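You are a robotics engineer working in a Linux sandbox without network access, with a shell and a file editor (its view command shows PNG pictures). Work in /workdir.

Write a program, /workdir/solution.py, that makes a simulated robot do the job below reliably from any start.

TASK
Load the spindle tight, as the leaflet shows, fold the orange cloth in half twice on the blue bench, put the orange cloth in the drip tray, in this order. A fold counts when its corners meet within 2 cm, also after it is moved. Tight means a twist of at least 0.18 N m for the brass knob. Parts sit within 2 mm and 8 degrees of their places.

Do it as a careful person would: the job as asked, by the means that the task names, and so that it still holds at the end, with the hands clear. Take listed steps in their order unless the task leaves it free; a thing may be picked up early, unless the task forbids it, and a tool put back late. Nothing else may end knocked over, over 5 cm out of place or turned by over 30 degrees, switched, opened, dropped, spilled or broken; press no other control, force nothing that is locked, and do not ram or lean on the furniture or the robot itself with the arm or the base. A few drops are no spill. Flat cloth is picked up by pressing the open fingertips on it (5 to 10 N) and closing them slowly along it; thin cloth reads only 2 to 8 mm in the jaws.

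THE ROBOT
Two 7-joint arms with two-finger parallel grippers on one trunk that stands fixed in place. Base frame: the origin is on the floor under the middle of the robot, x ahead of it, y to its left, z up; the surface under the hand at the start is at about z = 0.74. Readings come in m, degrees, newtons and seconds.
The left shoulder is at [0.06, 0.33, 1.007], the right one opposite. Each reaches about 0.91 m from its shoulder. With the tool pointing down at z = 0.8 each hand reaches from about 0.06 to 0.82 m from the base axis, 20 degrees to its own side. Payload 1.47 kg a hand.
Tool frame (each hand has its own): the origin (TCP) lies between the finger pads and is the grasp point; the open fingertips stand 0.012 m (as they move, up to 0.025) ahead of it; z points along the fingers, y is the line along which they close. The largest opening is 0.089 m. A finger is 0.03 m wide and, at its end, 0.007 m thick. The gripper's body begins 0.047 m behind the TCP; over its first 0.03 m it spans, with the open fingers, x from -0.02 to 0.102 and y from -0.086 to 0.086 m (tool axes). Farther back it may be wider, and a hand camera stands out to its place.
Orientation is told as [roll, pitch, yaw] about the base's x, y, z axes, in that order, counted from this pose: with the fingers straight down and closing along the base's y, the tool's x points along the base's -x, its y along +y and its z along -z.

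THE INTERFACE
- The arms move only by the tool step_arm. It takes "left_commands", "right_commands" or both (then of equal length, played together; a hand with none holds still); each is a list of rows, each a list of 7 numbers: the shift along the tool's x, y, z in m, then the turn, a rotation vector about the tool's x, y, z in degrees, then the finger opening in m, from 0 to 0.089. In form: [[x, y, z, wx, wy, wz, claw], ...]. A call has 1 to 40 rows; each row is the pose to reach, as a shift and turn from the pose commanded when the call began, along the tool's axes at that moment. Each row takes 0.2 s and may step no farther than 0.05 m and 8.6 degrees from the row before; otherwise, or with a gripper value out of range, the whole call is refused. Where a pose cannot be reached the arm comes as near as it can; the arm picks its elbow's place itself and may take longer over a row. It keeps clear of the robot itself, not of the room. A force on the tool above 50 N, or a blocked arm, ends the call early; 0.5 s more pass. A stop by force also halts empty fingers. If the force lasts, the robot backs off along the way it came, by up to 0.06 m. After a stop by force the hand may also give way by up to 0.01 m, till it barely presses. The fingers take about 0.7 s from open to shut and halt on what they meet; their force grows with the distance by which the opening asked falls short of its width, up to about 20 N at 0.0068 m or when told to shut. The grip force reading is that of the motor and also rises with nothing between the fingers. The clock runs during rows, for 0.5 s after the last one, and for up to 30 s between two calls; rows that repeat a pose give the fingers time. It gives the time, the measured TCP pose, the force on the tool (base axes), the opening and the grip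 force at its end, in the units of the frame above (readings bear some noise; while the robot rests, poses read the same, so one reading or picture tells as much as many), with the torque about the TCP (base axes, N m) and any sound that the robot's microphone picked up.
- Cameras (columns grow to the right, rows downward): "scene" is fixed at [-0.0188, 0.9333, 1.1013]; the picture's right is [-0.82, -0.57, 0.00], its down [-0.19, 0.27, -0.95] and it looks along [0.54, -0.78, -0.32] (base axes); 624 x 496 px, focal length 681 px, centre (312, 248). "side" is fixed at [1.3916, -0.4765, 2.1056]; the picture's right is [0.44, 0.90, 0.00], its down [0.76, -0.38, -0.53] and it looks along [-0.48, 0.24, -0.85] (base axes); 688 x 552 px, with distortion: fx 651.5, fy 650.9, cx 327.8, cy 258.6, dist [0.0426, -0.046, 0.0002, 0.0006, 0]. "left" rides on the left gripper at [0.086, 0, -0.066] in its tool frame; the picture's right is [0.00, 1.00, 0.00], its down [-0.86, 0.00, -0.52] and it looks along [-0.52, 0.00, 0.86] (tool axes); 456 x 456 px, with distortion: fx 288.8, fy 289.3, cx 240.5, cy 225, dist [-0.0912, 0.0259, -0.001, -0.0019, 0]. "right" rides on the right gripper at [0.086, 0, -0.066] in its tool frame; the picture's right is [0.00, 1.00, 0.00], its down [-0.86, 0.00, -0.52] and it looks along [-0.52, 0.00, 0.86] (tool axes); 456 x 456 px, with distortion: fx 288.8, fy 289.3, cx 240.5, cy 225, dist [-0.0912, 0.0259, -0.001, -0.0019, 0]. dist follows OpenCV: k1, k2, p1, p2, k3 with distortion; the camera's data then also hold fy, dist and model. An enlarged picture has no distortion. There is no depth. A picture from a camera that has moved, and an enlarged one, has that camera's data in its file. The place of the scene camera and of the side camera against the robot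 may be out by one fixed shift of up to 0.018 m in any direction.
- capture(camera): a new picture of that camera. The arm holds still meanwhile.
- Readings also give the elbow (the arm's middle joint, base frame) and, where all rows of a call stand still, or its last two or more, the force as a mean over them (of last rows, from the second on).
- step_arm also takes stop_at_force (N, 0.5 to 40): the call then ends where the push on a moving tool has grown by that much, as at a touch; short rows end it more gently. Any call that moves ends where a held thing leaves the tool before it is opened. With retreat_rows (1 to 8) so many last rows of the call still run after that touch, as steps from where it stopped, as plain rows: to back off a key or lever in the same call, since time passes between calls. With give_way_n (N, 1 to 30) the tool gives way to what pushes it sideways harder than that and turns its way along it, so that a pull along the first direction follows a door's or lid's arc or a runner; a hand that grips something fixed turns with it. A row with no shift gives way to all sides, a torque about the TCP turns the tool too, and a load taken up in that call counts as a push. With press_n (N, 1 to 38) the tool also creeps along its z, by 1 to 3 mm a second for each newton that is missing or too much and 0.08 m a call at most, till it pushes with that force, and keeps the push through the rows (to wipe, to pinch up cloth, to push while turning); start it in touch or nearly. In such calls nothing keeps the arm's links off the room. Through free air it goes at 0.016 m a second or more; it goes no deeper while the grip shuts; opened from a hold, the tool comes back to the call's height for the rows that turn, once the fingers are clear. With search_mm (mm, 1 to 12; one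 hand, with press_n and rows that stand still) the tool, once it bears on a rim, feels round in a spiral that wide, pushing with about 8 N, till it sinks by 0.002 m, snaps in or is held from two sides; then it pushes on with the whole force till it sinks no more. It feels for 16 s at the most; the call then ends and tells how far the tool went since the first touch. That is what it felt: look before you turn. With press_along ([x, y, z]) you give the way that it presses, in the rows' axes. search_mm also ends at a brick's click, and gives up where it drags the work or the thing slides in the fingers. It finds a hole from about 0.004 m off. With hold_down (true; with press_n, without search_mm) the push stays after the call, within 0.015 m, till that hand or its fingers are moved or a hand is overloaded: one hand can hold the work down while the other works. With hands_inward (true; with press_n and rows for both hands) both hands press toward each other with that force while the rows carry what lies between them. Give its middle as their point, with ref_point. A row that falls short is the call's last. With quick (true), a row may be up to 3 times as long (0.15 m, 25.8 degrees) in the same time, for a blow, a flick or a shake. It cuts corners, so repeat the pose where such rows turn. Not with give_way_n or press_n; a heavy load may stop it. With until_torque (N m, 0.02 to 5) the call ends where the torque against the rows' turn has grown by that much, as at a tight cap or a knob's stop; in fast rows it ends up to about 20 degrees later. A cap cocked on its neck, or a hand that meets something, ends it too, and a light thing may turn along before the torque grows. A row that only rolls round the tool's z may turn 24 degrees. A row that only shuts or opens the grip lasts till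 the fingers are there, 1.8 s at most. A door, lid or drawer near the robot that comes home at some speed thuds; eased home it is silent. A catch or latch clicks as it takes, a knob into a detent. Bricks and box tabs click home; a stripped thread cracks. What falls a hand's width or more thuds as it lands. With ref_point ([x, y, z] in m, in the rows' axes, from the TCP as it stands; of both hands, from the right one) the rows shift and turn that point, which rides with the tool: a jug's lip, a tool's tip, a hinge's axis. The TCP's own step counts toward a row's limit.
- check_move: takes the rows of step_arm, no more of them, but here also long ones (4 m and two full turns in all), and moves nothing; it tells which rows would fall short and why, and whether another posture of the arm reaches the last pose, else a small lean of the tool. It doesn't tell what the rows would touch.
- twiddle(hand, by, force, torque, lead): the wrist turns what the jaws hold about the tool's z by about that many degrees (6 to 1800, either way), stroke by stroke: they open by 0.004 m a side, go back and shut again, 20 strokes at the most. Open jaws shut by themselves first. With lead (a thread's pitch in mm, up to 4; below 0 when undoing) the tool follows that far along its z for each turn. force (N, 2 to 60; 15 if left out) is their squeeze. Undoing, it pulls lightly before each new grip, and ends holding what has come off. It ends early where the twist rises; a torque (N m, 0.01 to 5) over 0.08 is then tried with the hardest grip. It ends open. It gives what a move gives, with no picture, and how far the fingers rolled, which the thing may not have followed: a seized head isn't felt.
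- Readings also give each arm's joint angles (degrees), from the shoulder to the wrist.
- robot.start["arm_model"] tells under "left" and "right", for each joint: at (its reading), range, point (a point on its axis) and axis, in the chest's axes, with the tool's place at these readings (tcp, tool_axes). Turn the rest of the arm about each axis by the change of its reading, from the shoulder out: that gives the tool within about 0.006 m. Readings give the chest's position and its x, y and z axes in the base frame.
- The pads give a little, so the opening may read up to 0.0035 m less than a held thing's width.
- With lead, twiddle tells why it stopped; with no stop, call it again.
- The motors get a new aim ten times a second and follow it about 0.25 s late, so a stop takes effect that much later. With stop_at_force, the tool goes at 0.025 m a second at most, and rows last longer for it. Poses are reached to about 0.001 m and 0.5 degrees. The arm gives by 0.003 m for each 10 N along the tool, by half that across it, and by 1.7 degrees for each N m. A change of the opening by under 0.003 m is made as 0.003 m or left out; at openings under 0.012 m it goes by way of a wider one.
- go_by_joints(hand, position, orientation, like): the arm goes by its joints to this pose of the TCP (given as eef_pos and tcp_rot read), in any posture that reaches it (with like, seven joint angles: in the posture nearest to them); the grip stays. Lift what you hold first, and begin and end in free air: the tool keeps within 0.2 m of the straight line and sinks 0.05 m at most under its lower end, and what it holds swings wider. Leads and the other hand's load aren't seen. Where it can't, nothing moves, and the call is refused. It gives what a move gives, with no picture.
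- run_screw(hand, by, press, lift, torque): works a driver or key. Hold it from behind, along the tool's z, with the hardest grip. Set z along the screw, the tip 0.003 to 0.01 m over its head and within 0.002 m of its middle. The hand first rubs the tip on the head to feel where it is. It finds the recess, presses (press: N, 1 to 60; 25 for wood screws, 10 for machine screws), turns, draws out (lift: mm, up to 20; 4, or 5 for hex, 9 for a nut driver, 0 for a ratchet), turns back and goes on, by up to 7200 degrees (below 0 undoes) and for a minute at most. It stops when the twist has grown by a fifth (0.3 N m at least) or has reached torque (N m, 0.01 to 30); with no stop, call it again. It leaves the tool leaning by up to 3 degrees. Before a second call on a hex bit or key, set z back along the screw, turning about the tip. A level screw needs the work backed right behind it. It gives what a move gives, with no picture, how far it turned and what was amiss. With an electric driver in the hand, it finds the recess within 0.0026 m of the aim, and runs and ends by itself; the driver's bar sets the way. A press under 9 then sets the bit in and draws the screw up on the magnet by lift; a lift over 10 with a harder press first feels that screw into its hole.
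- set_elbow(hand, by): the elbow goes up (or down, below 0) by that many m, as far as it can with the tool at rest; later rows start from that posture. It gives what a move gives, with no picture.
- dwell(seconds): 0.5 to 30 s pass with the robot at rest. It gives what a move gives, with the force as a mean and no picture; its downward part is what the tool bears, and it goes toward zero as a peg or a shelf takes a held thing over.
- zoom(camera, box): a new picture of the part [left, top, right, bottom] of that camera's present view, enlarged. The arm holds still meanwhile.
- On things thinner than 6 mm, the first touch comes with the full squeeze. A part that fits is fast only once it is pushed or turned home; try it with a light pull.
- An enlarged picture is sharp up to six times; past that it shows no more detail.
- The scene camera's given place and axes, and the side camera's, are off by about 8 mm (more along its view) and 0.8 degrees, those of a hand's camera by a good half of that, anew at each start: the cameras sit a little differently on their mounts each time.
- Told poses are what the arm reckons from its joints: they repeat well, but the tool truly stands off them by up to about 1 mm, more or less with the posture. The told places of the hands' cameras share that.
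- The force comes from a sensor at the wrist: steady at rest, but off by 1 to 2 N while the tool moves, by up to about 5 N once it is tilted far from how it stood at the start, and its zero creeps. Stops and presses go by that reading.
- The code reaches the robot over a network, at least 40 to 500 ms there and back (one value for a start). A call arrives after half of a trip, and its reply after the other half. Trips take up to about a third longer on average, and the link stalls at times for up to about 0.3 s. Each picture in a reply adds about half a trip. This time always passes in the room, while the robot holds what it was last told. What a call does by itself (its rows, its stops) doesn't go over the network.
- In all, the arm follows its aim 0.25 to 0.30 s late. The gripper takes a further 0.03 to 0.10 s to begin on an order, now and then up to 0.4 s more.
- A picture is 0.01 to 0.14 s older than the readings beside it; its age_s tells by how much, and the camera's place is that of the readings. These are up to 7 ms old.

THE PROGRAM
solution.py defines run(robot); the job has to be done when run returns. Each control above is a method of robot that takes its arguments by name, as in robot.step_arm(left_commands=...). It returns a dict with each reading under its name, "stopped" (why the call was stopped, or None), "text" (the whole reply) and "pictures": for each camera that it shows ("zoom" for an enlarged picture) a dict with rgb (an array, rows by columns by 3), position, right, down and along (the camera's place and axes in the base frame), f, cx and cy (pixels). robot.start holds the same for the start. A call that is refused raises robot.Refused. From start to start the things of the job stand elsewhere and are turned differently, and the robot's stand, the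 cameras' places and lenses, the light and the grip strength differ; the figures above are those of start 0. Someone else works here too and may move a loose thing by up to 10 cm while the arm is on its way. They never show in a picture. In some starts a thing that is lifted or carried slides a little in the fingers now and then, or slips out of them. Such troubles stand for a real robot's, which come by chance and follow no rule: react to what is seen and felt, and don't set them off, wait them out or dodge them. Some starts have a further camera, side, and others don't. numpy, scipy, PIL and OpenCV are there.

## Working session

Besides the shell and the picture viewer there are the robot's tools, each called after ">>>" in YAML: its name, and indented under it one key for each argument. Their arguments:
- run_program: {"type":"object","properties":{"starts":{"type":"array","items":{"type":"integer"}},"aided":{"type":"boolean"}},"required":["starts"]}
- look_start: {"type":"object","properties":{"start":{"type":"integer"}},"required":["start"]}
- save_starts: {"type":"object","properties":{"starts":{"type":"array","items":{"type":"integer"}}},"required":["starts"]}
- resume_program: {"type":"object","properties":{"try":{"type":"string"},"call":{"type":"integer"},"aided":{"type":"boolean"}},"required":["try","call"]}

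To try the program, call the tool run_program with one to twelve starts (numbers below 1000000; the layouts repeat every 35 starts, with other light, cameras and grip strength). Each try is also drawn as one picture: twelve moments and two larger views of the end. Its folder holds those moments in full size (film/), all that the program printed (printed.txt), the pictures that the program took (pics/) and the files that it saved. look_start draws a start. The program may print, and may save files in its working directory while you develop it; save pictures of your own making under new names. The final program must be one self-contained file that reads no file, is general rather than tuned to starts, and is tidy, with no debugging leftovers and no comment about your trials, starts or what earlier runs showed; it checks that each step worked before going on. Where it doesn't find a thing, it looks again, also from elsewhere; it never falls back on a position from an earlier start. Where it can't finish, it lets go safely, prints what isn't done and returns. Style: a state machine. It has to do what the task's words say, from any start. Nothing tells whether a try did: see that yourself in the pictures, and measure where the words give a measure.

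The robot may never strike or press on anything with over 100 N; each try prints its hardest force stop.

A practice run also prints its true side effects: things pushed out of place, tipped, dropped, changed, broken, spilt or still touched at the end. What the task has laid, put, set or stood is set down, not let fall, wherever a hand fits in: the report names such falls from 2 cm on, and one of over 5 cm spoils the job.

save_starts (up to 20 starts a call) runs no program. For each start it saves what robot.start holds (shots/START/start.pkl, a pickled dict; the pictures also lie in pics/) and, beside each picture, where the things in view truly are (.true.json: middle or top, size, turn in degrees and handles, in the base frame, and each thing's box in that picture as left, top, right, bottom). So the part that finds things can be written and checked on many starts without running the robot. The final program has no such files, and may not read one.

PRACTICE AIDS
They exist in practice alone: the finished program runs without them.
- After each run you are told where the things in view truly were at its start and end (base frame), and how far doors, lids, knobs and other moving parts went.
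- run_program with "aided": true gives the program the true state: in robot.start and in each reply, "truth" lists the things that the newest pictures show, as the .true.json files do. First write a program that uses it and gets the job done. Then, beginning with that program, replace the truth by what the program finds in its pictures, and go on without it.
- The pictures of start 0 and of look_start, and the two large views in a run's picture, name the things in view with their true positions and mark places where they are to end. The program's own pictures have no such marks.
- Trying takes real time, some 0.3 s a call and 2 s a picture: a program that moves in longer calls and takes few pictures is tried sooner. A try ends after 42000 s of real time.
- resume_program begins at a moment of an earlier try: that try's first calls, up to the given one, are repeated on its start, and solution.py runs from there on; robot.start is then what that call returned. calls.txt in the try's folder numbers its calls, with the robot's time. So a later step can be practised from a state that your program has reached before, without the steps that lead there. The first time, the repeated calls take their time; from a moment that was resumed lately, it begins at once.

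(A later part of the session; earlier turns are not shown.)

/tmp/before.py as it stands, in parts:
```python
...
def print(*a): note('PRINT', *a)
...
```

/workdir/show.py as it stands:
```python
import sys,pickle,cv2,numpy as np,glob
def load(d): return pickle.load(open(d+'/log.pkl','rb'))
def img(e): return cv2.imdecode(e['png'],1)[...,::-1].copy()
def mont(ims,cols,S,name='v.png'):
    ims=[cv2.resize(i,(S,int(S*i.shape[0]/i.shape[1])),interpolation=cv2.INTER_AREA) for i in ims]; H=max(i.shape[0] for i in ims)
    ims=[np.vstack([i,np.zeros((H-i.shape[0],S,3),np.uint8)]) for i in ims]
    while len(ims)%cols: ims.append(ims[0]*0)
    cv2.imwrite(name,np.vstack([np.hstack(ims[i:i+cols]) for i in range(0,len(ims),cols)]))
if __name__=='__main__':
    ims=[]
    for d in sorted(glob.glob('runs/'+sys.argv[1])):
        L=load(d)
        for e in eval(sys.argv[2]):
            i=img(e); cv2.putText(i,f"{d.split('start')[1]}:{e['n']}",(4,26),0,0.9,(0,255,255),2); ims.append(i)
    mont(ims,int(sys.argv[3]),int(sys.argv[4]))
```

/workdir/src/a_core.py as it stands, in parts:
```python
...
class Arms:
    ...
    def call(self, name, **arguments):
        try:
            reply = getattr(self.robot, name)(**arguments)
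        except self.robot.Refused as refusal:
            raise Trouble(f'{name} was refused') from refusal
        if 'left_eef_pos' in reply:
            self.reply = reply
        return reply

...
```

>>> run_program:
  starts: [70,72,73,78,79,80,81,82,83,84,86,87]
  aided: true

```text
start 70: the program ran to its end; ended at 617 s after 311 calls; force stops 0; side effects: none; picture: runs/062_start70/film.png
truly, at the start (base frame, m): dipping spindle middle [0.558, 0.13, 0.795], turned -176.0 degrees; white spacer middle [0.641, 0.12, 0.747], turned -160.0 degrees; large stator middle [0.415, 0.253, 0.75], turned 59.0 degrees; white spacer middle [0.626, 0.206, 0.747], turned 55.0 degrees; medium stator middle [0.47, 0.134, 0.748], turned 82.0 degrees; white spacer middle [0.566, 0.404, 0.747], turned -103.0 degrees; small stator middle [0.426, 0.331, 0.747], turned -12.0 degrees; brass knob middle [0.355, 0.401, 0.751], turned -77.0 degrees; orange cloth middle [0.455, -0.135, 0.741], its own corners [[0.314, 0.017, 0.741], [0.299, -0.271, 0.741], [0.596, -0.287, 0.741], [0.608, -0.003, 0.741]], 100% lying open; blue bench top [0.6, -0.1, 0.74], turned -90.0 degrees; drip tray top [0.495, -0.453, 0.744], turned -82.0 degrees; drip tray middle [0.495, -0.453, 0.75], turned -82.0 degrees; leaflet middle [0.816, 0.261, 0.873], turned -89.0 degrees
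truly, at the end (base frame, m): dipping spindle middle [0.563, 0.131, 0.795], turned -176.0 degrees; white spacer middle [0.563, 0.132, 0.755], turned -161.0 degrees; large stator middle [0.564, 0.131, 0.772], turned 56.0 degrees; white spacer middle [0.564, 0.131, 0.789], turned 54.0 degrees; medium stator middle [0.564, 0.132, 0.804], turned 78.0 degrees; white spacer middle [0.564, 0.131, 0.82], turned -106.0 degrees; small stator middle [0.563, 0.131, 0.834], turned 63.0 degrees; brass knob middle [0.563, 0.131, 0.853], turned 81.0 degrees; orange cloth middle [0.491, -0.467, 0.748], its own corners [[0.549, -0.386, 0.748], [0.544, -0.386, 0.747], [0.552, -0.394, 0.745], [0.549, -0.39, 0.75]], 26% lying open; blue bench top [0.6, -0.1, 0.74], turned -90.0 degrees; drip tray top [0.495, -0.453, 0.744], turned -82.0 degrees; drip tray middle [0.495, -0.453, 0.75], turned -82.0 degrees

start 72: the program ran to its end; ended at 690 s after 288 calls; force stops 0; side effects: none; picture: runs/062_start72/film.png
truly, at the start (base frame, m): dipping spindle middle [0.548, 0.15, 0.795], turned 102.0 degrees; white spacer middle [0.549, 0.277, 0.747], turned -178.0 degrees; large stator middle [0.662, 0.201, 0.75], turned -27.0 degrees; white spacer middle [0.702, 0.383, 0.747], turned 164.0 degrees; medium stator middle [0.458, 0.221, 0.748], turned -178.0 degrees; white spacer middle [0.545, 0.374, 0.747], turned 70.0 degrees; small stator middle [0.347, 0.154, 0.747], turned 149.0 degrees; brass knob middle [0.451, 0.156, 0.751], turned 81.0 degrees; orange cloth middle [0.573, -0.084, 0.741], its own corners [[0.421, 0.057, 0.741], [0.428, -0.232, 0.741], [0.725, -0.225, 0.741], [0.716, 0.059, 0.741]], 100% lying open; blue bench top [0.65, -0.05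, 0.74], turned -90.0 degrees; drip tray top [0.621, -0.349, 0.744], turned -91.0 degrees; drip tray middle [0.621, -0.349, 0.75], turned -91.0 degrees
truly, at the end (base frame, m): dipping spindle middle [0.553, 0.15, 0.795], turned 102.0 degrees; white spacer middle [0.553, 0.151, 0.755], turned -178.0 degrees; large stator middle [0.553, 0.15, 0.772], turned -28.0 degrees; white spacer middle [0.553, 0.15, 0.82], turned 164.0 degrees; medium stator middle [0.553, 0.15, 0.804], turned -180.0 degrees; white spacer middle [0.553, 0.15, 0.789], turned 68.0 degrees; small stator middle [0.553, 0.15, 0.834], turned 149.0 degrees; brass knob middle [0.553, 0.15, 0.853], turned 126.0 degrees; orange cloth middle [0.614, -0.356, 0.748], its own corners [[0.687, -0.287, 0.748], [0.684, -0.288, 0.747], [0.688, -0.298, 0.745], [0.684, -0.292, 0.75]], 26% lying open; blue bench top [0.65, -0.05, 0.74], turned -90.0 degrees; drip tray top [0.621, -0.349, 0.744], turned -91.0 degrees; drip tray middle [0.621, -0.349, 0.75], turned -91.0 degrees

start 73: the program ran to its end; ended at 558 s after 287 calls; force stops 0; side effects: none; picture: runs/062_start73/film.png
truly, at the start (base frame, m): dipping spindle middle [0.623, 0.326, 0.795], turned 17.0 degrees; white spacer middle [0.523, 0.258, 0.747], turned 48.0 degrees; large stator middle [0.515, 0.104, 0.75], turned -142.0 degrees; white spacer middle [0.349, 0.195, 0.747], turned 46.0 degrees; medium stator middle [0.409, 0.251, 0.748], turned 1.0 degrees; white spacer middle [0.414, 0.085, 0.747], turned 76.0 degrees; small stator middle [0.57, 0.214, 0.747], turned 6.0 degrees; brass knob middle [0.467, 0.399, 0.751], turned 154.0 degrees; orange cloth middle [0.488, -0.132, 0.741], its own corners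 [[0.328, 0.0, 0.741], [0.351, -0.287, 0.741], [0.648, -0.264, 0.741], [0.622, 0.018, 0.741]], 100% lying open; blue bench top [0.6, -0.1, 0.74], turned -90.0 degrees; drip tray top [0.526, -0.445, 0.744], turned -99.0 degrees; drip tray middle [0.526, -0.445, 0.75], turned -99.0 degrees; leaflet middle [0.791, 0.192, 0.873], turned -90.0 degrees
truly, at the end (base frame, m): dipping spindle middle [0.626, 0.327, 0.795], turned 17.0 degrees; white spacer middle [0.627, 0.327, 0.755], turned 19.0 degrees; large stator middle [0.627, 0.327, 0.772], turned -143.0 degrees; white spacer middle [0.627, 0.327, 0.789], turned 45.0 degrees; medium stator middle [0.626, 0.327, 0.804], turned 0.0 degrees; white spacer middle [0.627, 0.327, 0.82], turned 75.0 degrees; small stator middle [0.626, 0.327, 0.834], turned 5.0 degrees; brass knob middle [0.626, 0.327, 0.853], turned -124.0 degrees; orange cloth middle [0.527, -0.446, 0.748], its own corners [[0.606, -0.385, 0.748], [0.602, -0.385, 0.747], [0.603, -0.391, 0.745], [0.603, -0.387, 0.75]], 26% lying open; blue bench top [0.6, -0.1, 0.74], turned -90.0 degrees; drip tray top [0.526, -0.445, 0.744], turned -99.0 degrees; drip tray middle [0.526, -0.445, 0.75], turned -99.0 degrees

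start 78: the program ran to its end; ended at 596 s after 304 calls; force stops 0; side effects: none; picture: runs/062_start78/film.png
truly, at the start (base frame, m): dipping spindle middle [0.332, 0.375, 0.795], turned 40.0 degrees; white spacer middle [0.312, 0.056, 0.747], turned 179.0 degrees; large stator middle [0.479, 0.334, 0.75], turned 15.0 degrees; white spacer middle [0.423, 0.069, 0.747], turned -41.0 degrees; medium stator middle [0.641, 0.196, 0.748], turned -47.0 degrees; white spacer middle [0.544, 0.11, 0.747], turned -31.0 degrees; small stator middle [0.48, 0.135, 0.747], turned 135.0 degrees; brass knob middle [0.331, 0.218, 0.751], turned 125.0 degrees; orange cloth middle [0.509, -0.127, 0.741], its own corners [[0.345, 0.0, 0.741], [0.377, -0.287, 0.741], [0.673, -0.254, 0.741], [0.638, 0.028, 0.741]], 100% lying open; blue bench top [0.6, -0.1, 0.74], turned -90.0 degrees; drip tray top [0.459, -0.42, 0.744], turned -95.0 degrees; drip tray middle [0.459, -0.42, 0.75], turned -95.0 degrees; leaflet middle [0.814, 0.193, 0.873], turned -94.0 degrees
truly, at the end (base frame, m): dipping spindle middle [0.332, 0.377, 0.795], turned 42.0 degrees; white spacer middle [0.332, 0.377, 0.82], turned 70.0 degrees; large stator middle [0.332, 0.377, 0.772], turned 18.0 degrees; white spacer middle [0.332, 0.377, 0.755], turned -40.0 degrees; medium stator middle [0.332, 0.377, 0.804], turned -50.0 degrees; white spacer middle [0.332, 0.377, 0.789], turned 68.0 degrees; small stator middle [0.332, 0.377, 0.834], turned 130.0 degrees; brass knob middle [0.332, 0.377, 0.853], turned -59.0 degrees; orange cloth middle [0.46, -0.426, 0.748], its own corners [[0.538, -0.361, 0.749], [0.533, -0.362, 0.747], [0.535, -0.37, 0.745], [0.533, -0.363, 0.75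]], 26% lying open; blue bench top [0.6, -0.1, 0.74], turned -90.0 degrees; drip tray top [0.459, -0.42, 0.744], turned -95.0 degrees; drip tray middle [0.459, -0.42, 0.75], turned -95.0 degrees

start 79: the program ran to its end; ended at 614 s after 292 calls; force stops 0; side effects: none; picture: runs/062_start79/film.png
truly, at the start (base frame, m): dipping spindle middle [0.57, 0.218, 0.795], turned 51.0 degrees; white spacer middle [0.45, 0.308, 0.747], turned -107.0 degrees; large stator middle [0.606, 0.063, 0.75], turned 178.0 degrees; white spacer middle [0.272, 0.135, 0.747], turned 5.0 degrees; medium stator middle [0.525, 0.111, 0.748], turned -61.0 degrees; white spacer middle [0.394, 0.151, 0.747], turned -33.0 degrees; small stator middle [0.293, 0.409, 0.747], turned -172.0 degrees; brass knob middle [0.436, 0.223, 0.751], turned -91.0 degrees; orange cloth middle [0.445, -0.127, 0.741], its own corners [[0.322, 0.04, 0.741], [0.275, -0.245, 0.741], [0.568, -0.294, 0.741], [0.612, -0.014, 0.741]], 100% lying open; blue bench top [0.55, -0.1, 0.74], turned -90.0 degrees; drip tray top [0.415, -0.487, 0.744], turned -55.0 degrees; leaflet middle [0.756, 0.149, 0.873], turned -93.0 degrees; drip tray middle [0.415, -0.487, 0.75], turned -55.0 degrees
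truly, at the end (base frame, m): dipping spindle middle [0.574, 0.22, 0.795], turned 55.0 degrees; white spacer middle [0.574, 0.22, 0.755], turned -105.0 degrees; large stator middle [0.575, 0.219, 0.772], turned -180.0 degrees; white spacer middle [0.574, 0.219, 0.82], turned 3.0 degrees; medium stator middle [0.574, 0.219, 0.804], turned -60.0 degrees; white spacer middle [0.574, 0.219, 0.789], turned -32.0 degrees; small stator middle [0.574, 0.22, 0.834], turned -172.0 degrees; brass knob middle [0.574, 0.22, 0.853], turned -12.0 degrees; orange cloth middle [0.422, -0.481, 0.748], its own corners [[0.446, -0.383, 0.749], [0.443, -0.385, 0.747], [0.448, -0.39, 0.745], [0.445, -0.387, 0.75]], 27% lying open; blue bench top [0.55, -0.1, 0.74], turned -90.0 degrees; drip tray top [0.415, -0.487, 0.744], turned -55.0 degrees; drip tray middle [0.415, -0.487, 0.75], turned -55.0 degrees

start 80: the program ran to its end; ended at 597 s after 286 calls; force stops 0; side effects: none; picture: runs/062_start80/film.png
truly, at the start (base frame, m): dipping spindle middle [0.512, 0.092, 0.795], turned 5.0 degrees; white spacer middle [0.487, 0.429, 0.747], turned -30.0 degrees; large stator middle [0.527, 0.356, 0.75], turned 94.0 degrees; white spacer middle [0.418, 0.199, 0.747], turned 179.0 degrees; medium stator middle [0.665, 0.217, 0.748], turned -137.0 degrees; white spacer middle [0.578, 0.076, 0.747], turned 177.0 degrees; small stator middle [0.622, 0.289, 0.747], turned -6.0 degrees; brass knob middle [0.665, 0.111, 0.751], turned 67.0 degrees; orange cloth middle [0.6, -0.112, 0.741], its own corners [[0.434, 0.013, 0.741], [0.472, -0.276, 0.741], [0.766, -0.237, 0.741], [0.727, 0.044, 0.741]], 100% lying open; blue bench top [0.7, -0.1, 0.74],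 turned -90.0 degrees; drip tray top [0.54, -0.395, 0.744], turned -75.0 degrees; drip tray middle [0.54, -0.395, 0.75], turned -75.0 degrees
truly, at the end (base frame, m): dipping spindle middle [0.518, 0.101, 0.795], turned -2.0 degrees; white spacer middle [0.518, 0.1, 0.82], turned -32.0 degrees; large stator middle [0.518, 0.101, 0.772], turned 87.0 degrees; white spacer middle [0.518, 0.101, 0.789], turned 170.0 degrees; medium stator middle [0.518, 0.101, 0.804], turned -138.0 degrees; white spacer middle [0.518, 0.101, 0.755], turned 166.0 degrees; small stator middle [0.518, 0.101, 0.834], turned -10.0 degrees; brass knob middle [0.518, 0.101, 0.853], turned 74.0 degrees; orange cloth middle [0.541, -0.402, 0.748], its own corners [[0.596, -0.318, 0.748], [0.594, -0.32, 0.747], [0.597, -0.327, 0.745], [0.594, -0.322, 0.75]], 26% lying open; blue bench top [0.7, -0.1, 0.74], turned -90.0 degrees; drip tray top [0.54, -0.395, 0.744], turned -75.0 degrees; drip tray middle [0.54, -0.395, 0.75], turned -75.0 degrees

start 81: the program ran to its end; ended at 710 s after 303 calls; force stops 0; side effects: none; picture: runs/062_start81/film.png
truly, at the start (base frame, m): dipping spindle middle [0.517, 0.211, 0.795], turned 124.0 degrees; white spacer middle [0.46, 0.307, 0.747], turned 82.0 degrees; large stator middle [0.31, 0.28, 0.75], turned 117.0 degrees; white spacer middle [0.359, 0.399, 0.747], turned 93.0 degrees; medium stator middle [0.396, 0.331, 0.748], turned -55.0 degrees; white spacer middle [0.454, 0.437, 0.747], turned -81.0 degrees; small stator middle [0.605, 0.322, 0.747], turned 100.0 degrees; brass knob middle [0.516, 0.327, 0.751], turned 42.0 degrees; orange cloth middle [0.496, -0.024, 0.741], its own corners [[0.36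, 0.133, 0.741], [0.336, -0.155, 0.741], [0.632, -0.181, 0.741], [0.653, 0.103, 0.741]], 100% lying open; blue bench top [0.6, 0.0, 0.74], turned -90.0 degrees; drip tray top [0.557, -0.386, 0.744], turned -60.0 degrees; leaflet middle [0.768, 0.266, 0.873], turned -89.0 degrees; drip tray middle [0.557, -0.386, 0.75], turned -60.0 degrees
truly, at the end (base frame, m): dipping spindle middle [0.52, 0.213, 0.795], turned 124.0 degrees; white spacer middle [0.52, 0.213, 0.755], turned 70.0 degrees; large stator middle [0.52, 0.214, 0.772], turned 117.0 degrees; white spacer middle [0.52, 0.213, 0.82], turned 93.0 degrees; medium stator middle [0.52, 0.213, 0.804], turned -56.0 degrees; white spacer middle [0.52, 0.213, 0.789], turned 6.0 degrees; small stator middle [0.52, 0.213, 0.834], turned 99.0 degrees; brass knob middle [0.52, 0.213, 0.853], turned -87.0 degrees; orange cloth middle [0.566, -0.387, 0.748], its own corners [[0.59, -0.29, 0.748], [0.588, -0.292, 0.746], [0.592, -0.296, 0.745], [0.588, -0.294, 0.75]], 27% lying open; blue bench top [0.6, 0.0, 0.74], turned -90.0 degrees; drip tray top [0.557, -0.386, 0.744], turned -60.0 degrees; drip tray middle [0.557, -0.386, 0.75], turned -60.0 degrees

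start 82: the program ran to its end; ended at 571 s after 280 calls; force stops 0; side effects: none; picture: runs/062_start82/film.png
truly, at the start (base frame, m): dipping spindle middle [0.573, 0.119, 0.795], turned -86.0 degrees; white spacer middle [0.47, 0.13, 0.747], turned 95.0 degrees; large stator middle [0.391, 0.093, 0.75], turned -129.0 degrees; white spacer middle [0.559, 0.226, 0.747], turned -155.0 degrees; medium stator middle [0.489, 0.324, 0.748], turned 53.0 degrees; white spacer middle [0.505, 0.167, 0.747], turned -25.0 degrees; small stator middle [0.449, 0.215, 0.747], turned 164.0 degrees; brass knob middle [0.337, 0.381, 0.751], turned 173.0 degrees; orange cloth middle [0.485, -0.119, 0.741], its own corners [[0.353, 0.041, 0.741], [0.321, -0.246, 0.741], [0.617, -0.279, 0.741], [0.646, 0.003, 0.741]], 100% lying open; blue bench top [0.6, -0.1, 0.74], turned -90.0 degrees; drip tray top [0.527, -0.395, 0.744], turned -89.0 degrees; drip tray middle [0.527, -0.395, 0.75], turned -89.0 degrees; leaflet middle [0.773, 0.238, 0.873], turned -98.0 degrees
truly, at the end (base frame, m): dipping spindle middle [0.573, 0.122, 0.795], turned -85.0 degrees; white spacer middle [0.573, 0.122, 0.789], turned 97.0 degrees; large stator middle [0.573, 0.122, 0.772], turned -128.0 degrees; white spacer middle [0.573, 0.122, 0.82], turned -154.0 degrees; medium stator middle [0.573, 0.122, 0.804], turned 54.0 degrees; white spacer middle [0.573, 0.122, 0.755], turned -25.0 degrees; small stator middle [0.573, 0.122, 0.834], turned 164.0 degrees; brass knob middle [0.573, 0.122, 0.853], turned 47.0 degrees; orange cloth middle [0.525, -0.395, 0.747], its own corners [[0.593, -0.321, 0.748], [0.59, -0.322, 0.747], [0.592, -0.329, 0.745], [0.59, -0.325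, 0.75]], 26% lying open; blue bench top [0.6, -0.1, 0.74], turned -90.0 degrees; drip tray top [0.527, -0.395, 0.744], turned -89.0 degrees; drip tray middle [0.527, -0.395, 0.75], turned -89.0 degrees

start 83: the program ran to its end; ended at 687 s after 295 calls; force stops 0; side effects: none; picture: runs/062_start83/film.png
truly, at the start (base frame, m): dipping spindle middle [0.447, 0.276, 0.795], turned 151.0 degrees; white spacer middle [0.467, 0.374, 0.747], turned -138.0 degrees; large stator middle [0.618, 0.401, 0.75], turned -42.0 degrees; white spacer middle [0.349, 0.121, 0.747], turned -111.0 degrees; medium stator middle [0.41, 0.485, 0.748], turned 115.0 degrees; white spacer middle [0.63, 0.31, 0.747], turned 86.0 degrees; small stator middle [0.372, 0.392, 0.747], turned 37.0 degrees; brass knob middle [0.614, 0.508, 0.751], turned -74.0 degrees; orange cloth middle [0.549, 0.045, 0.741], its own corners [[0.439, 0.221, 0.741], [0.37, -0.06, 0.741], [0.66, -0.131, 0.741], [0.724, 0.146, 0.741]], 100% lying open; blue bench top [0.65, 0.05, 0.74], turned -90.0 degrees; drip tray top [0.55, -0.312, 0.744], turned -82.0 degrees; drip tray middle [0.55, -0.312, 0.75], turned -82.0 degrees
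truly, at the end (base frame, m): dipping spindle middle [0.45, 0.282, 0.795], turned 156.0 degrees; white spacer middle [0.45, 0.283, 0.755], turned -133.0 degrees; large stator middle [0.45, 0.283, 0.772], turned -37.0 degrees; white spacer middle [0.45, 0.283, 0.82], turned -115.0 degrees; medium stator middle [0.45, 0.283, 0.804], turned 121.0 degrees; white spacer middle [0.45, 0.283, 0.789], turned 91.0 degrees; small stator middle [0.45, 0.282, 0.834], turned 33.0 degrees; brass knob middle [0.45, 0.282, 0.853], turned -60.0 degrees; orange cloth middle [0.554, -0.318, 0.747], its own corners [[0.612, -0.235, 0.748], [0.609, -0.237, 0.746], [0.615, -0.245, 0.745], [0.61, -0.24, 0.75]], 26% lying open; blue bench top [0.65, 0.05, 0.74], turned -90.0 degrees; drip tray top [0.55, -0.312, 0.744], turned -82.0 degrees; drip tray middle [0.55, -0.312, 0.75], turned -82.0 degrees

start 84: the program ran to its end; ended at 563 s after 275 calls; force stops 0; side effects: none; picture: runs/062_start84/film.png
truly, at the start (base frame, m): dipping spindle middle [0.687, 0.16, 0.795], turned 4.0 degrees; white spacer middle [0.594, 0.436, 0.747], turned 8.0 degrees; large stator middle [0.479, 0.262, 0.75], turned 66.0 degrees; white spacer middle [0.413, 0.431, 0.747], turned 104.0 degrees; medium stator middle [0.531, 0.488, 0.748], turned -76.0 degrees; white spacer middle [0.414, 0.18, 0.747], turned -118.0 degrees; small stator middle [0.515, 0.144, 0.747], turned -37.0 degrees; brass knob middle [0.6, 0.197, 0.751], turned 2.0 degrees; orange cloth middle [0.545, -0.091, 0.741], its own corners [[0.395, 0.052, 0.741], [0.398, -0.237, 0.741], [0.695, -0.234, 0.741], [0.69, 0.05, 0.741]], 100% lying open; blue bench top [0.65, -0.05, 0.74], turned -90.0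 degrees; drip tray top [0.53, -0.412, 0.744], turned -91.0 degrees; drip tray middle [0.53, -0.412, 0.75], turned -91.0 degrees
truly, at the end (base frame, m): dipping spindle middle [0.689, 0.163, 0.795], turned 4.0 degrees; white spacer middle [0.689, 0.163, 0.789], turned 6.0 degrees; large stator middle [0.689, 0.163, 0.772], turned 64.0 degrees; white spacer middle [0.689, 0.163, 0.82], turned 103.0 degrees; medium stator middle [0.689, 0.163, 0.804], turned -76.0 degrees; white spacer middle [0.688, 0.163, 0.755], turned -50.0 degrees; small stator middle [0.689, 0.163, 0.834], turned -36.0 degrees; brass knob middle [0.689, 0.163, 0.853], turned -116.0 degrees; orange cloth middle [0.534, -0.417, 0.747], its own corners [[0.607, -0.347, 0.749], [0.603, -0.347, 0.747], [0.605, -0.354, 0.745], [0.603, -0.351, 0.75]], 26% lying open; blue bench top [0.65, -0.05, 0.74], turned -90.0 degrees; drip tray top [0.53, -0.412, 0.744], turned -91.0 degrees; drip tray middle [0.53, -0.412, 0.75], turned -91.0 degrees

start 86: the program ran to its end; ended at 734 s after 292 calls; force stops 0; side effects: none; picture: runs/062_start86/film.png
truly, at the start (base frame, m): dipping spindle middle [0.672, 0.194, 0.795], turned -51.0 degrees; white spacer middle [0.644, 0.287, 0.747], turned 118.0 degrees; large stator middle [0.409, 0.466, 0.75], turned 166.0 degrees; white spacer middle [0.547, 0.31, 0.747], turned -93.0 degrees; medium stator middle [0.438, 0.255, 0.748], turned 54.0 degrees; white spacer middle [0.331, 0.331, 0.747], turned 52.0 degrees; small stator middle [0.426, 0.127, 0.747], turned -173.0 degrees; brass knob middle [0.537, 0.231, 0.751], turned -108.0 degrees; orange cloth middle [0.511, -0.033, 0.741], its own corners [[0.386, 0.13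, 0.751], [0.345, -0.157, 0.741], [0.64, -0.195, 0.741], [0.673, 0.087, 0.741]], 99% lying open; blue bench top [0.65, -0.05, 0.74], turned -90.0 degrees; drip tray top [0.564, -0.416, 0.744], turned -102.0 degrees; leaflet middle [0.862, 0.315, 0.873], turned -88.0 degrees; drip tray middle [0.564, -0.416, 0.75], turned -102.0 degrees
truly, at the end (base frame, m): dipping spindle middle [0.679, 0.196, 0.795], turned -51.0 degrees; white spacer middle [0.679, 0.197, 0.755], turned 140.0 degrees; large stator middle [0.679, 0.197, 0.772], turned 170.0 degrees; white spacer middle [0.679, 0.196, 0.789], turned -91.0 degrees; medium stator middle [0.678, 0.196, 0.804], turned 60.0 degrees; white spacer middle [0.679, 0.196, 0.82], turned 61.0 degrees; small stator middle [0.678, 0.196, 0.834], turned -171.0 degrees; brass knob middle [0.679, 0.196, 0.853], turned -173.0 degrees; orange cloth middle [0.559, -0.423, 0.748], its own corners [[0.641, -0.364, 0.748], [0.637, -0.364, 0.746], [0.64, -0.374, 0.745], [0.639, -0.368, 0.75]], 26% lying open; blue bench top [0.65, -0.05, 0.74], turned -90.0 degrees; drip tray top [0.564, -0.416, 0.744], turned -102.0 degrees; drip tray middle [0.564, -0.416, 0.75], turned -102.0 degrees

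start 87: the program ran to its end; ended at 604 s after 290 calls; force stops 0; side effects: none; picture: runs/062_start87/film.png
truly, at the start (base frame, m): dipping spindle middle [0.519, 0.294, 0.795], turned -88.0 degrees; white spacer middle [0.462, 0.075, 0.747], turned -61.0 degrees; large stator middle [0.433, 0.187, 0.75], turned 111.0 degrees; white spacer middle [0.454, 0.119, 0.747], turned -148.0 degrees; medium stator middle [0.579, 0.168, 0.748], turned 136.0 degrees; white spacer middle [0.569, 0.079, 0.747], turned 19.0 degrees; small stator middle [0.368, 0.433, 0.747], turned -110.0 degrees; brass knob middle [0.64, 0.361, 0.751], turned 78.0 degrees; orange cloth middle [0.551, -0.1, 0.741], its own corners [[0.393, 0.034, 0.741], [0.412, -0.254, 0.741], [0.709, -0.235, 0.741], [0.688, 0.048, 0.741]], 100% lying open; blue bench top [0.65, -0.1, 0.74], turned -90.0 degrees; drip tray top [0.479, -0.386, 0.744], turned -85.0 degrees
truly, at the end (base frame, m): dipping spindle middle [0.442, 0.346, 0.795], turned -86.0 degrees; white spacer middle [0.442, 0.346, 0.789], turned -64.0 degrees; large stator middle [0.442, 0.346, 0.772], turned 110.0 degrees; white spacer middle [0.442, 0.347, 0.755], turned -148.0 degrees; medium stator middle [0.442, 0.346, 0.804], turned 137.0 degrees; white spacer middle [0.442, 0.347, 0.82], turned 18.0 degrees; small stator middle [0.442, 0.347, 0.834], turned -111.0 degrees; brass knob middle [0.442, 0.346, 0.853], turned -7.0 degrees; orange cloth middle [0.48, -0.394, 0.747], its own corners [[0.542, -0.314, 0.749], [0.539, -0.316, 0.747], [0.541, -0.322, 0.745], [0.539, -0.318, 0.75]], 26% lying open; blue bench top [0.65, -0.1, 0.74], turned -90.0 degrees; drip tray top [0.479, -0.386, 0.744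], turned -85.0 degrees; drip tray middle [0.479, -0.386, 0.75], turned -85.0 degrees
```

```bash
cd /workdir; r=$(ls runs | tail -1 | cut -d_ -f1); ./lf $r; cat > ls1 <<'E'
#!/bin/bash
# ls1 RUN: troubles only
for d in /workdir/runs/$1_*; do echo "${d##*start}: $(grep 'PRINT\|REFUSED\|rror\|held err' $d/dbg.txt | grep -v 'all the layers' | sed 's/PRINT //; s/The spindle is loaded.*/OK/; s/stopped in row [0-9]* (left hand): the held thing left the tool.*/slip/; s/; the commanded.*//; s/is not where it was/moved/' | cut -c1-90 | tr '\n' ';')"; done
E
chmod +x ls1; ./ls1 $r
```

```text
062_start70 [.35,.59]  (69,75 62,73 71,59 69,70) far 17 [.53]  (78,80 73,81 80,72 78,76) far 11 
062_start72 [.37,.47]  (71,74 67,71 72,60 68,70) far 14 [.59]  (75,78 72,77 77,67 72,73) far 11 
062_start73 [.4,.56]  (73,72 67,68 70,61 70,69) far 11 [.52]  (70,70 66,69 68,64 67,67) far 7 
062_start78 [.36,.52]  (74,74 68,70 70,62 70,73) far 13 [.6]  (76,76 71,75 74,67 72,74) far 10 
062_start79 [.36,.58]  (72,75 66,72 68,63 69,71) far 13 [.5]  (71,70 68,70 69,63 68,67) far 8 
062_start80 [.39,.57]  (72,75 68,71 69,63 69,72) far 12 [.57]  (77,80 75,78 77,71 75,76) far 10 
062_start81 [.4,.56]  (74,72 69,69 71,61 72,70) far 12 [.56]  (67,71 64,71 65,65 63,69) far 7 
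062_start82 [.41,.55]  (73,75 68,72 70,63 71,71) far 12 [.64]  (77,70 74,69 76,62 74,66) far 9 
062_start83 [.49,.59]  (70,74 65,72 71,60 68,70) far 13 [.49]  (70,75 66,74 71,65 67,70) far 11 
062_start84 [.53,.53]  (75,73 69,70 71,61 71,69) far 13 [.48]  (71,79 67,79 70,72 67,75) far 8 
062_start86 [.35,.64]  (69,75 62,72 68,60 68,71) far 15 [.51]  (76,78 72,77 77,68 75,74) far 10 
062_start87 [.36,.56]  (71,72 66,70 67,62 69,69) far 12 [.53]  (72,77 69,76 70,69 69,74) far 9 
70: lift_off: the small stator has left the fingers;OK;
72: OK;
73: OK;
78: lift_off: slip;  held err [1.2, 0.7, 2.2] 180;OK;
79: OK;
80:   held err [0.5, 0.8, -3.6] 0;OK;
81: lift_off: slip;OK;
82: OK;
83: OK;
84: OK;
86: OK;
87: OK;
```

```bash
cd /workdir; python3 - <<'E'
from show import *
L=load('runs/062_start87'); last=None
for e in L:
    t=[t for t in e['truth'] or [] if t['name']=='dipping spindle']
    if t and (last is None or np.linalg.norm(np.subtract(t[0]['centre'],last))>0.004): last=t[0]['centre']; print(e['n'],e['state'],last,e['read']['left_eef_pos'])
E
head -8 runs/062_start87/dbg.txt | cut -c1-100; ./tr 062_start87 1 32 | awk '{print $1,$3,$5,$7}' | tr '\n' ';' | cut -c1-1200
```

```text
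4 survey [0.519, 0.294, 0.795] [0.5215, 0.2557, 1.0685]
23 calibrate [0.438, 0.339, 0.795] [0.4627, 0.2386, 0.9141]
202 start_knob [0.442, 0.346, 0.795] [0.4398, 0.3452, 0.901]
[0] wake 0.0
[2] survey 6.6
seen 2 views 7 missing [] maxerr 10 
[14] calibrate 14.1
calibration misfit 0.7492
calibration misfit 0.7593
fix [-6.1, 5.0, -2.5] [-0.26  0.15 -0.13]
[35] survey 52.0
1 go_by_joints 0 [-0.3,0.0,179.8];2 go_by_joints 0 [-0.1,0.1,180.0];3 l [0.5215,0.2557,1.0685] [-0.4,0.3,0.3];10 l [0.4277,0.2328,1.0638] [0.1,0.4,0.0];15 l [0.4409,0.1823,0.9145] [0.3,0.0,0.3];16 l [0.4409,0.1823,0.9151] [0.1,0.1,0.2];18 l [0.4205,0.1271,0.9149] [0.3,0.3,0.2];19 l [0.4205,0.1273,0.9149] [0.2,0.4,0.2];21 l [0.4627,0.2387,0.914] [0.2,0.1,0.2];22 l [0.4627,0.2386,0.9141] [0.2,0.2,0.3];24 l [0.4414,0.1825,0.915] [0.1,0.0,-0.2];25 l [0.4414,0.1824,0.915] [0.2,0.1,0.1];27 l [0.4336,0.1888,0.9147] [0.5,0.0,0.1];28 l [0.4338,0.1886,0.82] [0.0,0.2,0.3];30 l [0.4333,0.1883,0.9144] [0.2,0.0,0.0];31 l [0.4333,0.1881,0.8191] [0.0,0.2,0.3];
```

```bash
cd /workdir && cat bld && wc -l src/*.py && cat src/a_core.py
```

```text
#!/bin/bash
# bld file...: joins src files into solution.py
cd /workdir; f=""; for a in "$@"; do f="$f src/$a.py"; done; cat $f > solution.py; python3 -m py_compile solution.py
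   344 src/a_core.py
   115 src/b_view.py
    43 src/c_aided.py
   269 src/c_vision.py
   728 src/d_job.py
    70 src/old_b_view.py
   388 src/old_d_job.py
     5 src/s_cal.py
    31 src/s_lie.py
    20 src/s_pinch.py
    28 src/s_pinch2.py
    32 src/s_pinch3.py
     6 src/s_res.py
    82 src/z_dev.py
  2161 total
"""Loads the dipping spindle, folds the orange cloth twice and lays it in the drip tray.

Lengths are in metres, angles in degrees, places in the base frame unless said otherwise.
"""
from contextlib import suppress
from functools import cached_property
from itertools import product
from typing import NamedTuple

import cv2
import numpy as np
from scipy.optimize import least_squares
from scipy.spatial.distance import cdist
from scipy.spatial.transform import Rotation

# ---------------------------------------------------------------------------------------------
# The things of the job
# ---------------------------------------------------------------------------------------------

LEFT, RIGHT = 'left', 'right'
SIDE = {LEFT: 1, RIGHT: -1}
UP = np.array([0.0, 0.0, 1.0])
BENCH = 0.74
SHAFT_TIP = BENCH + 0.110
TRAVEL = SHAFT_TIP + 0.04           # fingertips at this height clear all but the leaflet
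LEAFLET_WIDTH, LEAFLET_HEIGHT, LEAFLET_DEPTH, LEAFLET_LEAN = 0.42, 0.265, 0.2, 30.0
TRAY_SIDE, TRAY_HEIGHT = 0.225, 0.02
THREAD_PITCH_MM = 1.25
KNOB_NECK_RADIUS, KNOB_NECK_HEIGHT = 0.008, 0.011
KNOB_SLOPE = 0.45                   # of its axis, when it lies on both its head and its neck
CLOTH_SIDE = 0.292


class Kind(NamedTuple):
    """A round thing. Standing, it shows round edges of the radii `rings`, at least this clearly."""
    name: str
    radius: float
    height: float
    rings: tuple
    clarity: float = 0.55


DISC = Kind('spindle', 0.035, 0.008, (0.035,), 0.33)
SPACER = Kind('spacer', 0.008, 0.014, (0.0042, 0.0084))
LARGE = Kind('large stator', 0.024, 0.020, (0.0041, 0.0086))
MEDIUM = Kind('medium stator', 0.020, 0.017, (0.0041, 0.0086))
SMALL = Kind('small stator', 0.016, 0.015, (0.0041, 0.0086))
KNOB = Kind('knob', 0.013, 0.023, (0.0121,), 0.63)
STATORS = (LARGE, MEDIUM, SMALL)
KINDS = (DISC, SPACER, *STATORS, KNOB)
STACK = (SPACER, LARGE, SPACER, MEDIUM, SPACER, SMALL, KNOB)     # the leaflet's order


class Thing:
    """A round thing, where it was last seen, and the way its axis points from foot to top."""

    def __init__(self, kind, place, axis=UP):
        self.kind, self.place, self.axis = kind, at(place, BENCH), axis
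        self.way_from_cloth = None

    @property
    def stands(self):
        return self.axis[2] > 0.5

    @property
    def lies(self):
        return abs(self.axis[2]) < 0.5

    @property
    def height(self):
        return 2 * self.kind.radius if self.lies else self.kind.height

    @property
    def centre(self):
        return self.place + UP * self.height / 2


class Hold(NamedTuple):
    """A part in the left hand: its foot in the tool's frame, and the lean that has that lowest."""
    kind: Kind
    width: float
    foot: np.ndarray
    lean: float
    fit_to_load: bool


class Trouble(Exception):
    """A step did not work out."""


# ---------------------------------------------------------------------------------------------
# Geometry of the hand
# ---------------------------------------------------------------------------------------------

CAMERA_PLACE = np.array([0.086, 0.0, -0.066])
CAMERA_TILT = 31.1
LONGEST_REACH = 0.638               # from the shoulder to the wrist


def at(point, z):
    return np.array([point[0], point[1], z])


def unit(vector):
    return vector / np.linalg.norm(vector)


def heading(vector):
    return np.degrees(np.arctan2(vector[1], vector[0]))


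def direction(angle):
    return np.array([np.cos(np.radians(angle)), np.sin(np.radians(angle)), 0.0])


def tool_axes(roll, pitch, yaw):
    turn = Rotation.from_euler('xyz', [roll, pitch, yaw], degrees=True)
    return turn.as_matrix() @ np.diag([-1.0, 1.0, -1.0])


def finger_reach(width):
    """How far the fingertips stand ahead of the TCP; they swing on 55 mm links."""
    return np.sqrt(0.055 ** 2 - (width / 2 - 0.009) ** 2) - 0.030


class Pose(NamedTuple):
    """TCP and opening. At yaw 0 the camera is on the robot's side; lean tips the hand toward it."""
    point: np.ndarray
    yaw: float
    lean: float
    width: float

    @property
    def axes(self):
        return tool_axes(0.0, -self.lean, self.yaw)

    @classmethod
    def placing(cls, own, point, yaw, lean, width):
        """The pose that brings `own`, a point in the tool's frame, to `point`."""
        return cls(point - tool_axes(0.0, -lean, yaw) @ own, yaw, lean, width)

    @classmethod
    def tips(cls, point, yaw, lean, width):
        """The pose whose lowest fingertip edge is at `point`."""
        return cls.placing([0.012 * np.sign(lean), 0.0, finger_reach(width)], point, yaw, lean, width)

    def moved(self, shift):
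        return self._replace(point=self.point + shift)

    def opened(self, width):
        return self._replace(width=width)

    def toward(self, other, share):
        return Pose(*(a + (b - a) * share for a, b in zip(self, other)))

    def outline(self):
        """Points all over the hand, for clearance checks."""
        half, tip = self.width / 2, finger_reach(self.width)
        boxes = [((-0.015, 0.015), (half, half + 0.008), (tip - 0.012, tip)),
                 ((-0.015, 0.015), (half, half + 0.016), (tip - 0.040, tip - 0.012)),
                 ((-0.015, 0.015), (0.0, half + 0.030), (-0.047, tip - 0.040)),
                 ((-0.020, 0.020), (0.0, 0.080), (-0.077, -0.047)),
                 ((-0.040, 0.040), (0.0, 0.075), (-0.160, -0.077)),
                 ((-0.060, 0.090), (0.0, 0.020), (-0.140, -0.100)),
                 ((0.070, 0.105), (0.0, 0.015), (-0.100, -0.055)),
                 ((-0.045, 0.045), (0.045, 0.045), (-0.280, -0.160))]
        points = np.vstack([np.mgrid[tuple(slice(a, b, 1j * (2 + (b - a) // 0.009)) for a, b in box)]
                            .reshape(3, -1).T for box in boxes])
        return np.vstack([points, points * [1, -1, 1]]) @ self.axes.T + self.point


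# ---------------------------------------------------------------------------------------------
# The arms
# ---------------------------------------------------------------------------------------------

class Arms:
    """Plays paths of poses and keeps track of what each arm was last told."""

    def __init__(self, robot):
        self.robot, self.reply = robot, robot.start
        self.shoulder, self.aim, self.aim_axes = {}, {}, {}
        for hand in (LEFT, RIGHT):
            self.shoulder[hand] = np.add(robot.start['chest position'],
                                         robot.start['arm_model'][hand]['point'][0])
            self.aim[hand] = Pose(self.point(hand), 0.0, 0.0, min(self.width(hand), 0.089))
            self.take_reading(hand)

    def call(self, name, **arguments):
        try:
            reply = getattr(self.robot, name)(**arguments)
        except self.robot.Refused as refusal:
            raise Trouble(f'{name} was refused') from refusal
        if 'left_eef_pos' in reply:
            self.reply = reply
        return reply

    def point(self, hand):
        return np.array(self.reply[hand + '_eef_pos'], float)

    def axes(self, hand):
        return tool_axes(*self.reply[hand + '_tcp_rot'])

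    def width(self, hand):
        return self.reply[hand + '_gripper_width']

    def lift_force(self, hand):
        return self.reply[hand + '_wrist_force'][2]

    def azimuth(self, hand, point):
        return heading(np.subtract(point[:2], self.shoulder[hand][:2]))

    def wound(self, hand, pose):
        """The same pose, its yaw counted within the one full turn that the last joint allows."""
        stop = self.azimuth(hand, pose.point)
        return pose._replace(yaw=stop + (pose.yaw - stop) % 360)

    def turn(self, hand, pose):
        return (pose.yaw - self.azimuth(hand, pose.point)) % 360

    def wrist(self, hand, pose):
        along = pose.axes[:, 2]
        flange = pose.point - 0.247 * along
        outward = direction(self.azimuth(hand, flange))
        return flange - 0.076 * unit(outward - (outward @ along) * along)

    def reaches(self, hand, pose):
        """Whether the pose keeps off a stretched or folded arm, a straight wrist and the last joint's stops."""
        turn = self.turn(hand, pose)
        return (0.19 < np.linalg.norm(self.wrist(hand, pose) - self.shoulder[hand]) < LONGEST_REACH
                and 14 < turn < 346 and (pose.lean > -35 or abs(turn - 180) > 50))

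    def drawn_in(self, hand, pose):
        """The pose, brought toward the shoulder as far as it takes to keep the arm from stretching."""
        out = self.wrist(hand, pose) - self.shoulder[hand]
        return pose.moved(-unit(at(out, 0.0)) * max(0.0, np.linalg.norm(out) - LONGEST_REACH))

    def take_reading(self, hand):
        """Takes the measured pose for the commanded one."""
        point, axes = self.point(hand), self.axes(hand)
        near = self.azimuth(hand, point) + 180 + SIDE[hand] * self.reply[hand + '_joint angles'][6]
        yaw = near + (heading(axes[:, 1]) - 90 - near + 180) % 360 - 180
        lean = heading([-axes[2, 2], axes[:, 2] @ direction(yaw)])
        self.aim[hand], self.aim_axes[hand] = Pose(point, yaw, lean, self.aim[hand].width), axes

    def error(self, hand, pose):
        turn = Rotation.from_matrix(self.axes(hand).T @ pose.axes).magnitude()
        return np.linalg.norm(self.point(hand) - pose.point), np.degrees(turn)

    def play(self, paths, step=0.04, ramp=0, hold=0, **options):
        """Moves the hands through their waypoints together; returns why it stopped early, or None.

        A row covers `step` at most. With `ramp`, each leg takes so many rows and the fingers move
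        evenly over them; `hold` repeats the last pose.
        """
        tracks = [{hand: self.aim[hand] for hand in paths}]
        for goals in zip(*paths.values()):
            legs = {hand: (tracks[-1][hand], goal) for hand, goal in zip(paths, goals)}
            count = int(np.ceil(max(max(np.linalg.norm(b.point - a.point) / step, ramp, 1,
                                        np.hypot(b.yaw - a.yaw, b.lean - a.lean) / 7.5)
                                    for a, b in legs.values())))
            tracks += [{hand: (a if ramp else a.opened(b.width)).toward(b, row / count)
                        for hand, (a, b) in legs.items()} for row in range(1, count + 1)]
        tracks = tracks[1:] + tracks[-1:] * hold
        turns = any(abs(row[hand].yaw - self.aim[hand].yaw) > 150 for row in tracks for hand in row)
        size = 20 if turns else 40
        for first in range(0, len(tracks), size):
            stopped = self._send(tracks[first:first + size], options)
            if stopped:
                return stopped
        return None

    def _send(self, rows, options):
        commands = {}
        for hand in rows[0]:
            origin, back = self.aim[hand].point, self.aim_axes[hand].T
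            commands[hand + '_commands'] = [
                [*(back @ (row[hand].point - origin)).tolist(),
                 *Rotation.from_matrix(back @ row[hand].axes).as_rotvec(degrees=True).tolist(),
                 float(row[hand].width)] for row in rows]
        stopped = self.call('step_arm', **commands, **options)['stopped']
        for hand in rows[0]:
            pose = rows[-1][hand]
            if stopped:
                pose = min((row[hand] for row in rows[::-1]),
                           key=lambda pose: np.dot(self.error(hand, pose), [1, 0.001]))
            if stopped or 'press_n' in options:
                pose = pose._replace(point=self.point(hand))
            self.aim[hand], self.aim_axes[hand] = pose, pose.axes
        return stopped

    def move(self, hand, *poses, **options):
        return self.play({hand: poses}, **options)

    def sweep(self, paths, **options):
        """Plays paths that have to be run to their end, whatever a resting hand says of its grip."""
        for remainder in (paths, {hand: [poses[-1]] * 2 for hand, poses in paths.items()}):
            stopped = self.play(remainder, **options)
            if stopped and ('held thing' not in stopped or any(f'{hand} hand' in stopped for hand in paths)):
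                raise Trouble(stopped)
            errors = np.array([self.error(hand, poses[-1]) for hand, poses in paths.items()])
            if (errors < [0.01, 3]).all():
                return
        for hand in paths:
            self.take_reading(hand)
        raise Trouble('an arm fell short')

    def go(self, hand, *poses, **options):
        self.sweep({hand: poses}, **options)

    def settle(self, hand, pose):
        """Goes to a pose in free air and takes out what is left of the error."""
        self.go(hand, pose, hold=1)
        distance, turn = self.error(hand, pose)
        if distance > 0.0005 or turn > 0.5:
            self.take_reading(hand)
            self.go(hand, pose, hold=1)

    def touch_down(self, hand, pose):
        """Goes down till it touches; tells whether that is at the pose. An early stop is tried again."""
        for _ in range(3):
            self.move(hand, pose.moved(-UP * 0.006), stop_at_force=3)
            if self.point(hand)[2] < pose.point[2] + 0.0035:
                break
        return abs(self.point(hand)[2] - pose.point[2]) < 0.0035

    def grip(self, hand, width):
        for _ in range(3):
            if not self.move(hand, self.aim[hand].opened(width)):
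                return

    def swing(self, hand, pose, wrist=80):
        """Goes by the joints to a pose high in free air, into the posture with the elbow up."""
        pose = self.wound(hand, pose)
        azimuth = self.azimuth(hand, pose.point)
        roll = np.clip(pose.yaw - azimuth - 180, -170, 170)
        like = [-SIDE[hand] * azimuth, 0, 0, 120, 0, wrist, SIDE[hand] * roll]
        for goal in (pose, pose.moved(UP * 0.04), pose.moved(UP * 0.08)):
            with suppress(Trouble):
                self.call('go_by_joints', hand=hand, position=goal.point.tolist(),
                          orientation=[0.0, float(-goal.lean), float((goal.yaw + 180) % 360 - 180)],
                          like=[float(angle) for angle in like])
                self.aim[hand], self.aim_axes[hand] = goal.opened(self.aim[hand].width), goal.axes
                return
        raise Trouble(f'the {hand} arm finds no way round')
```

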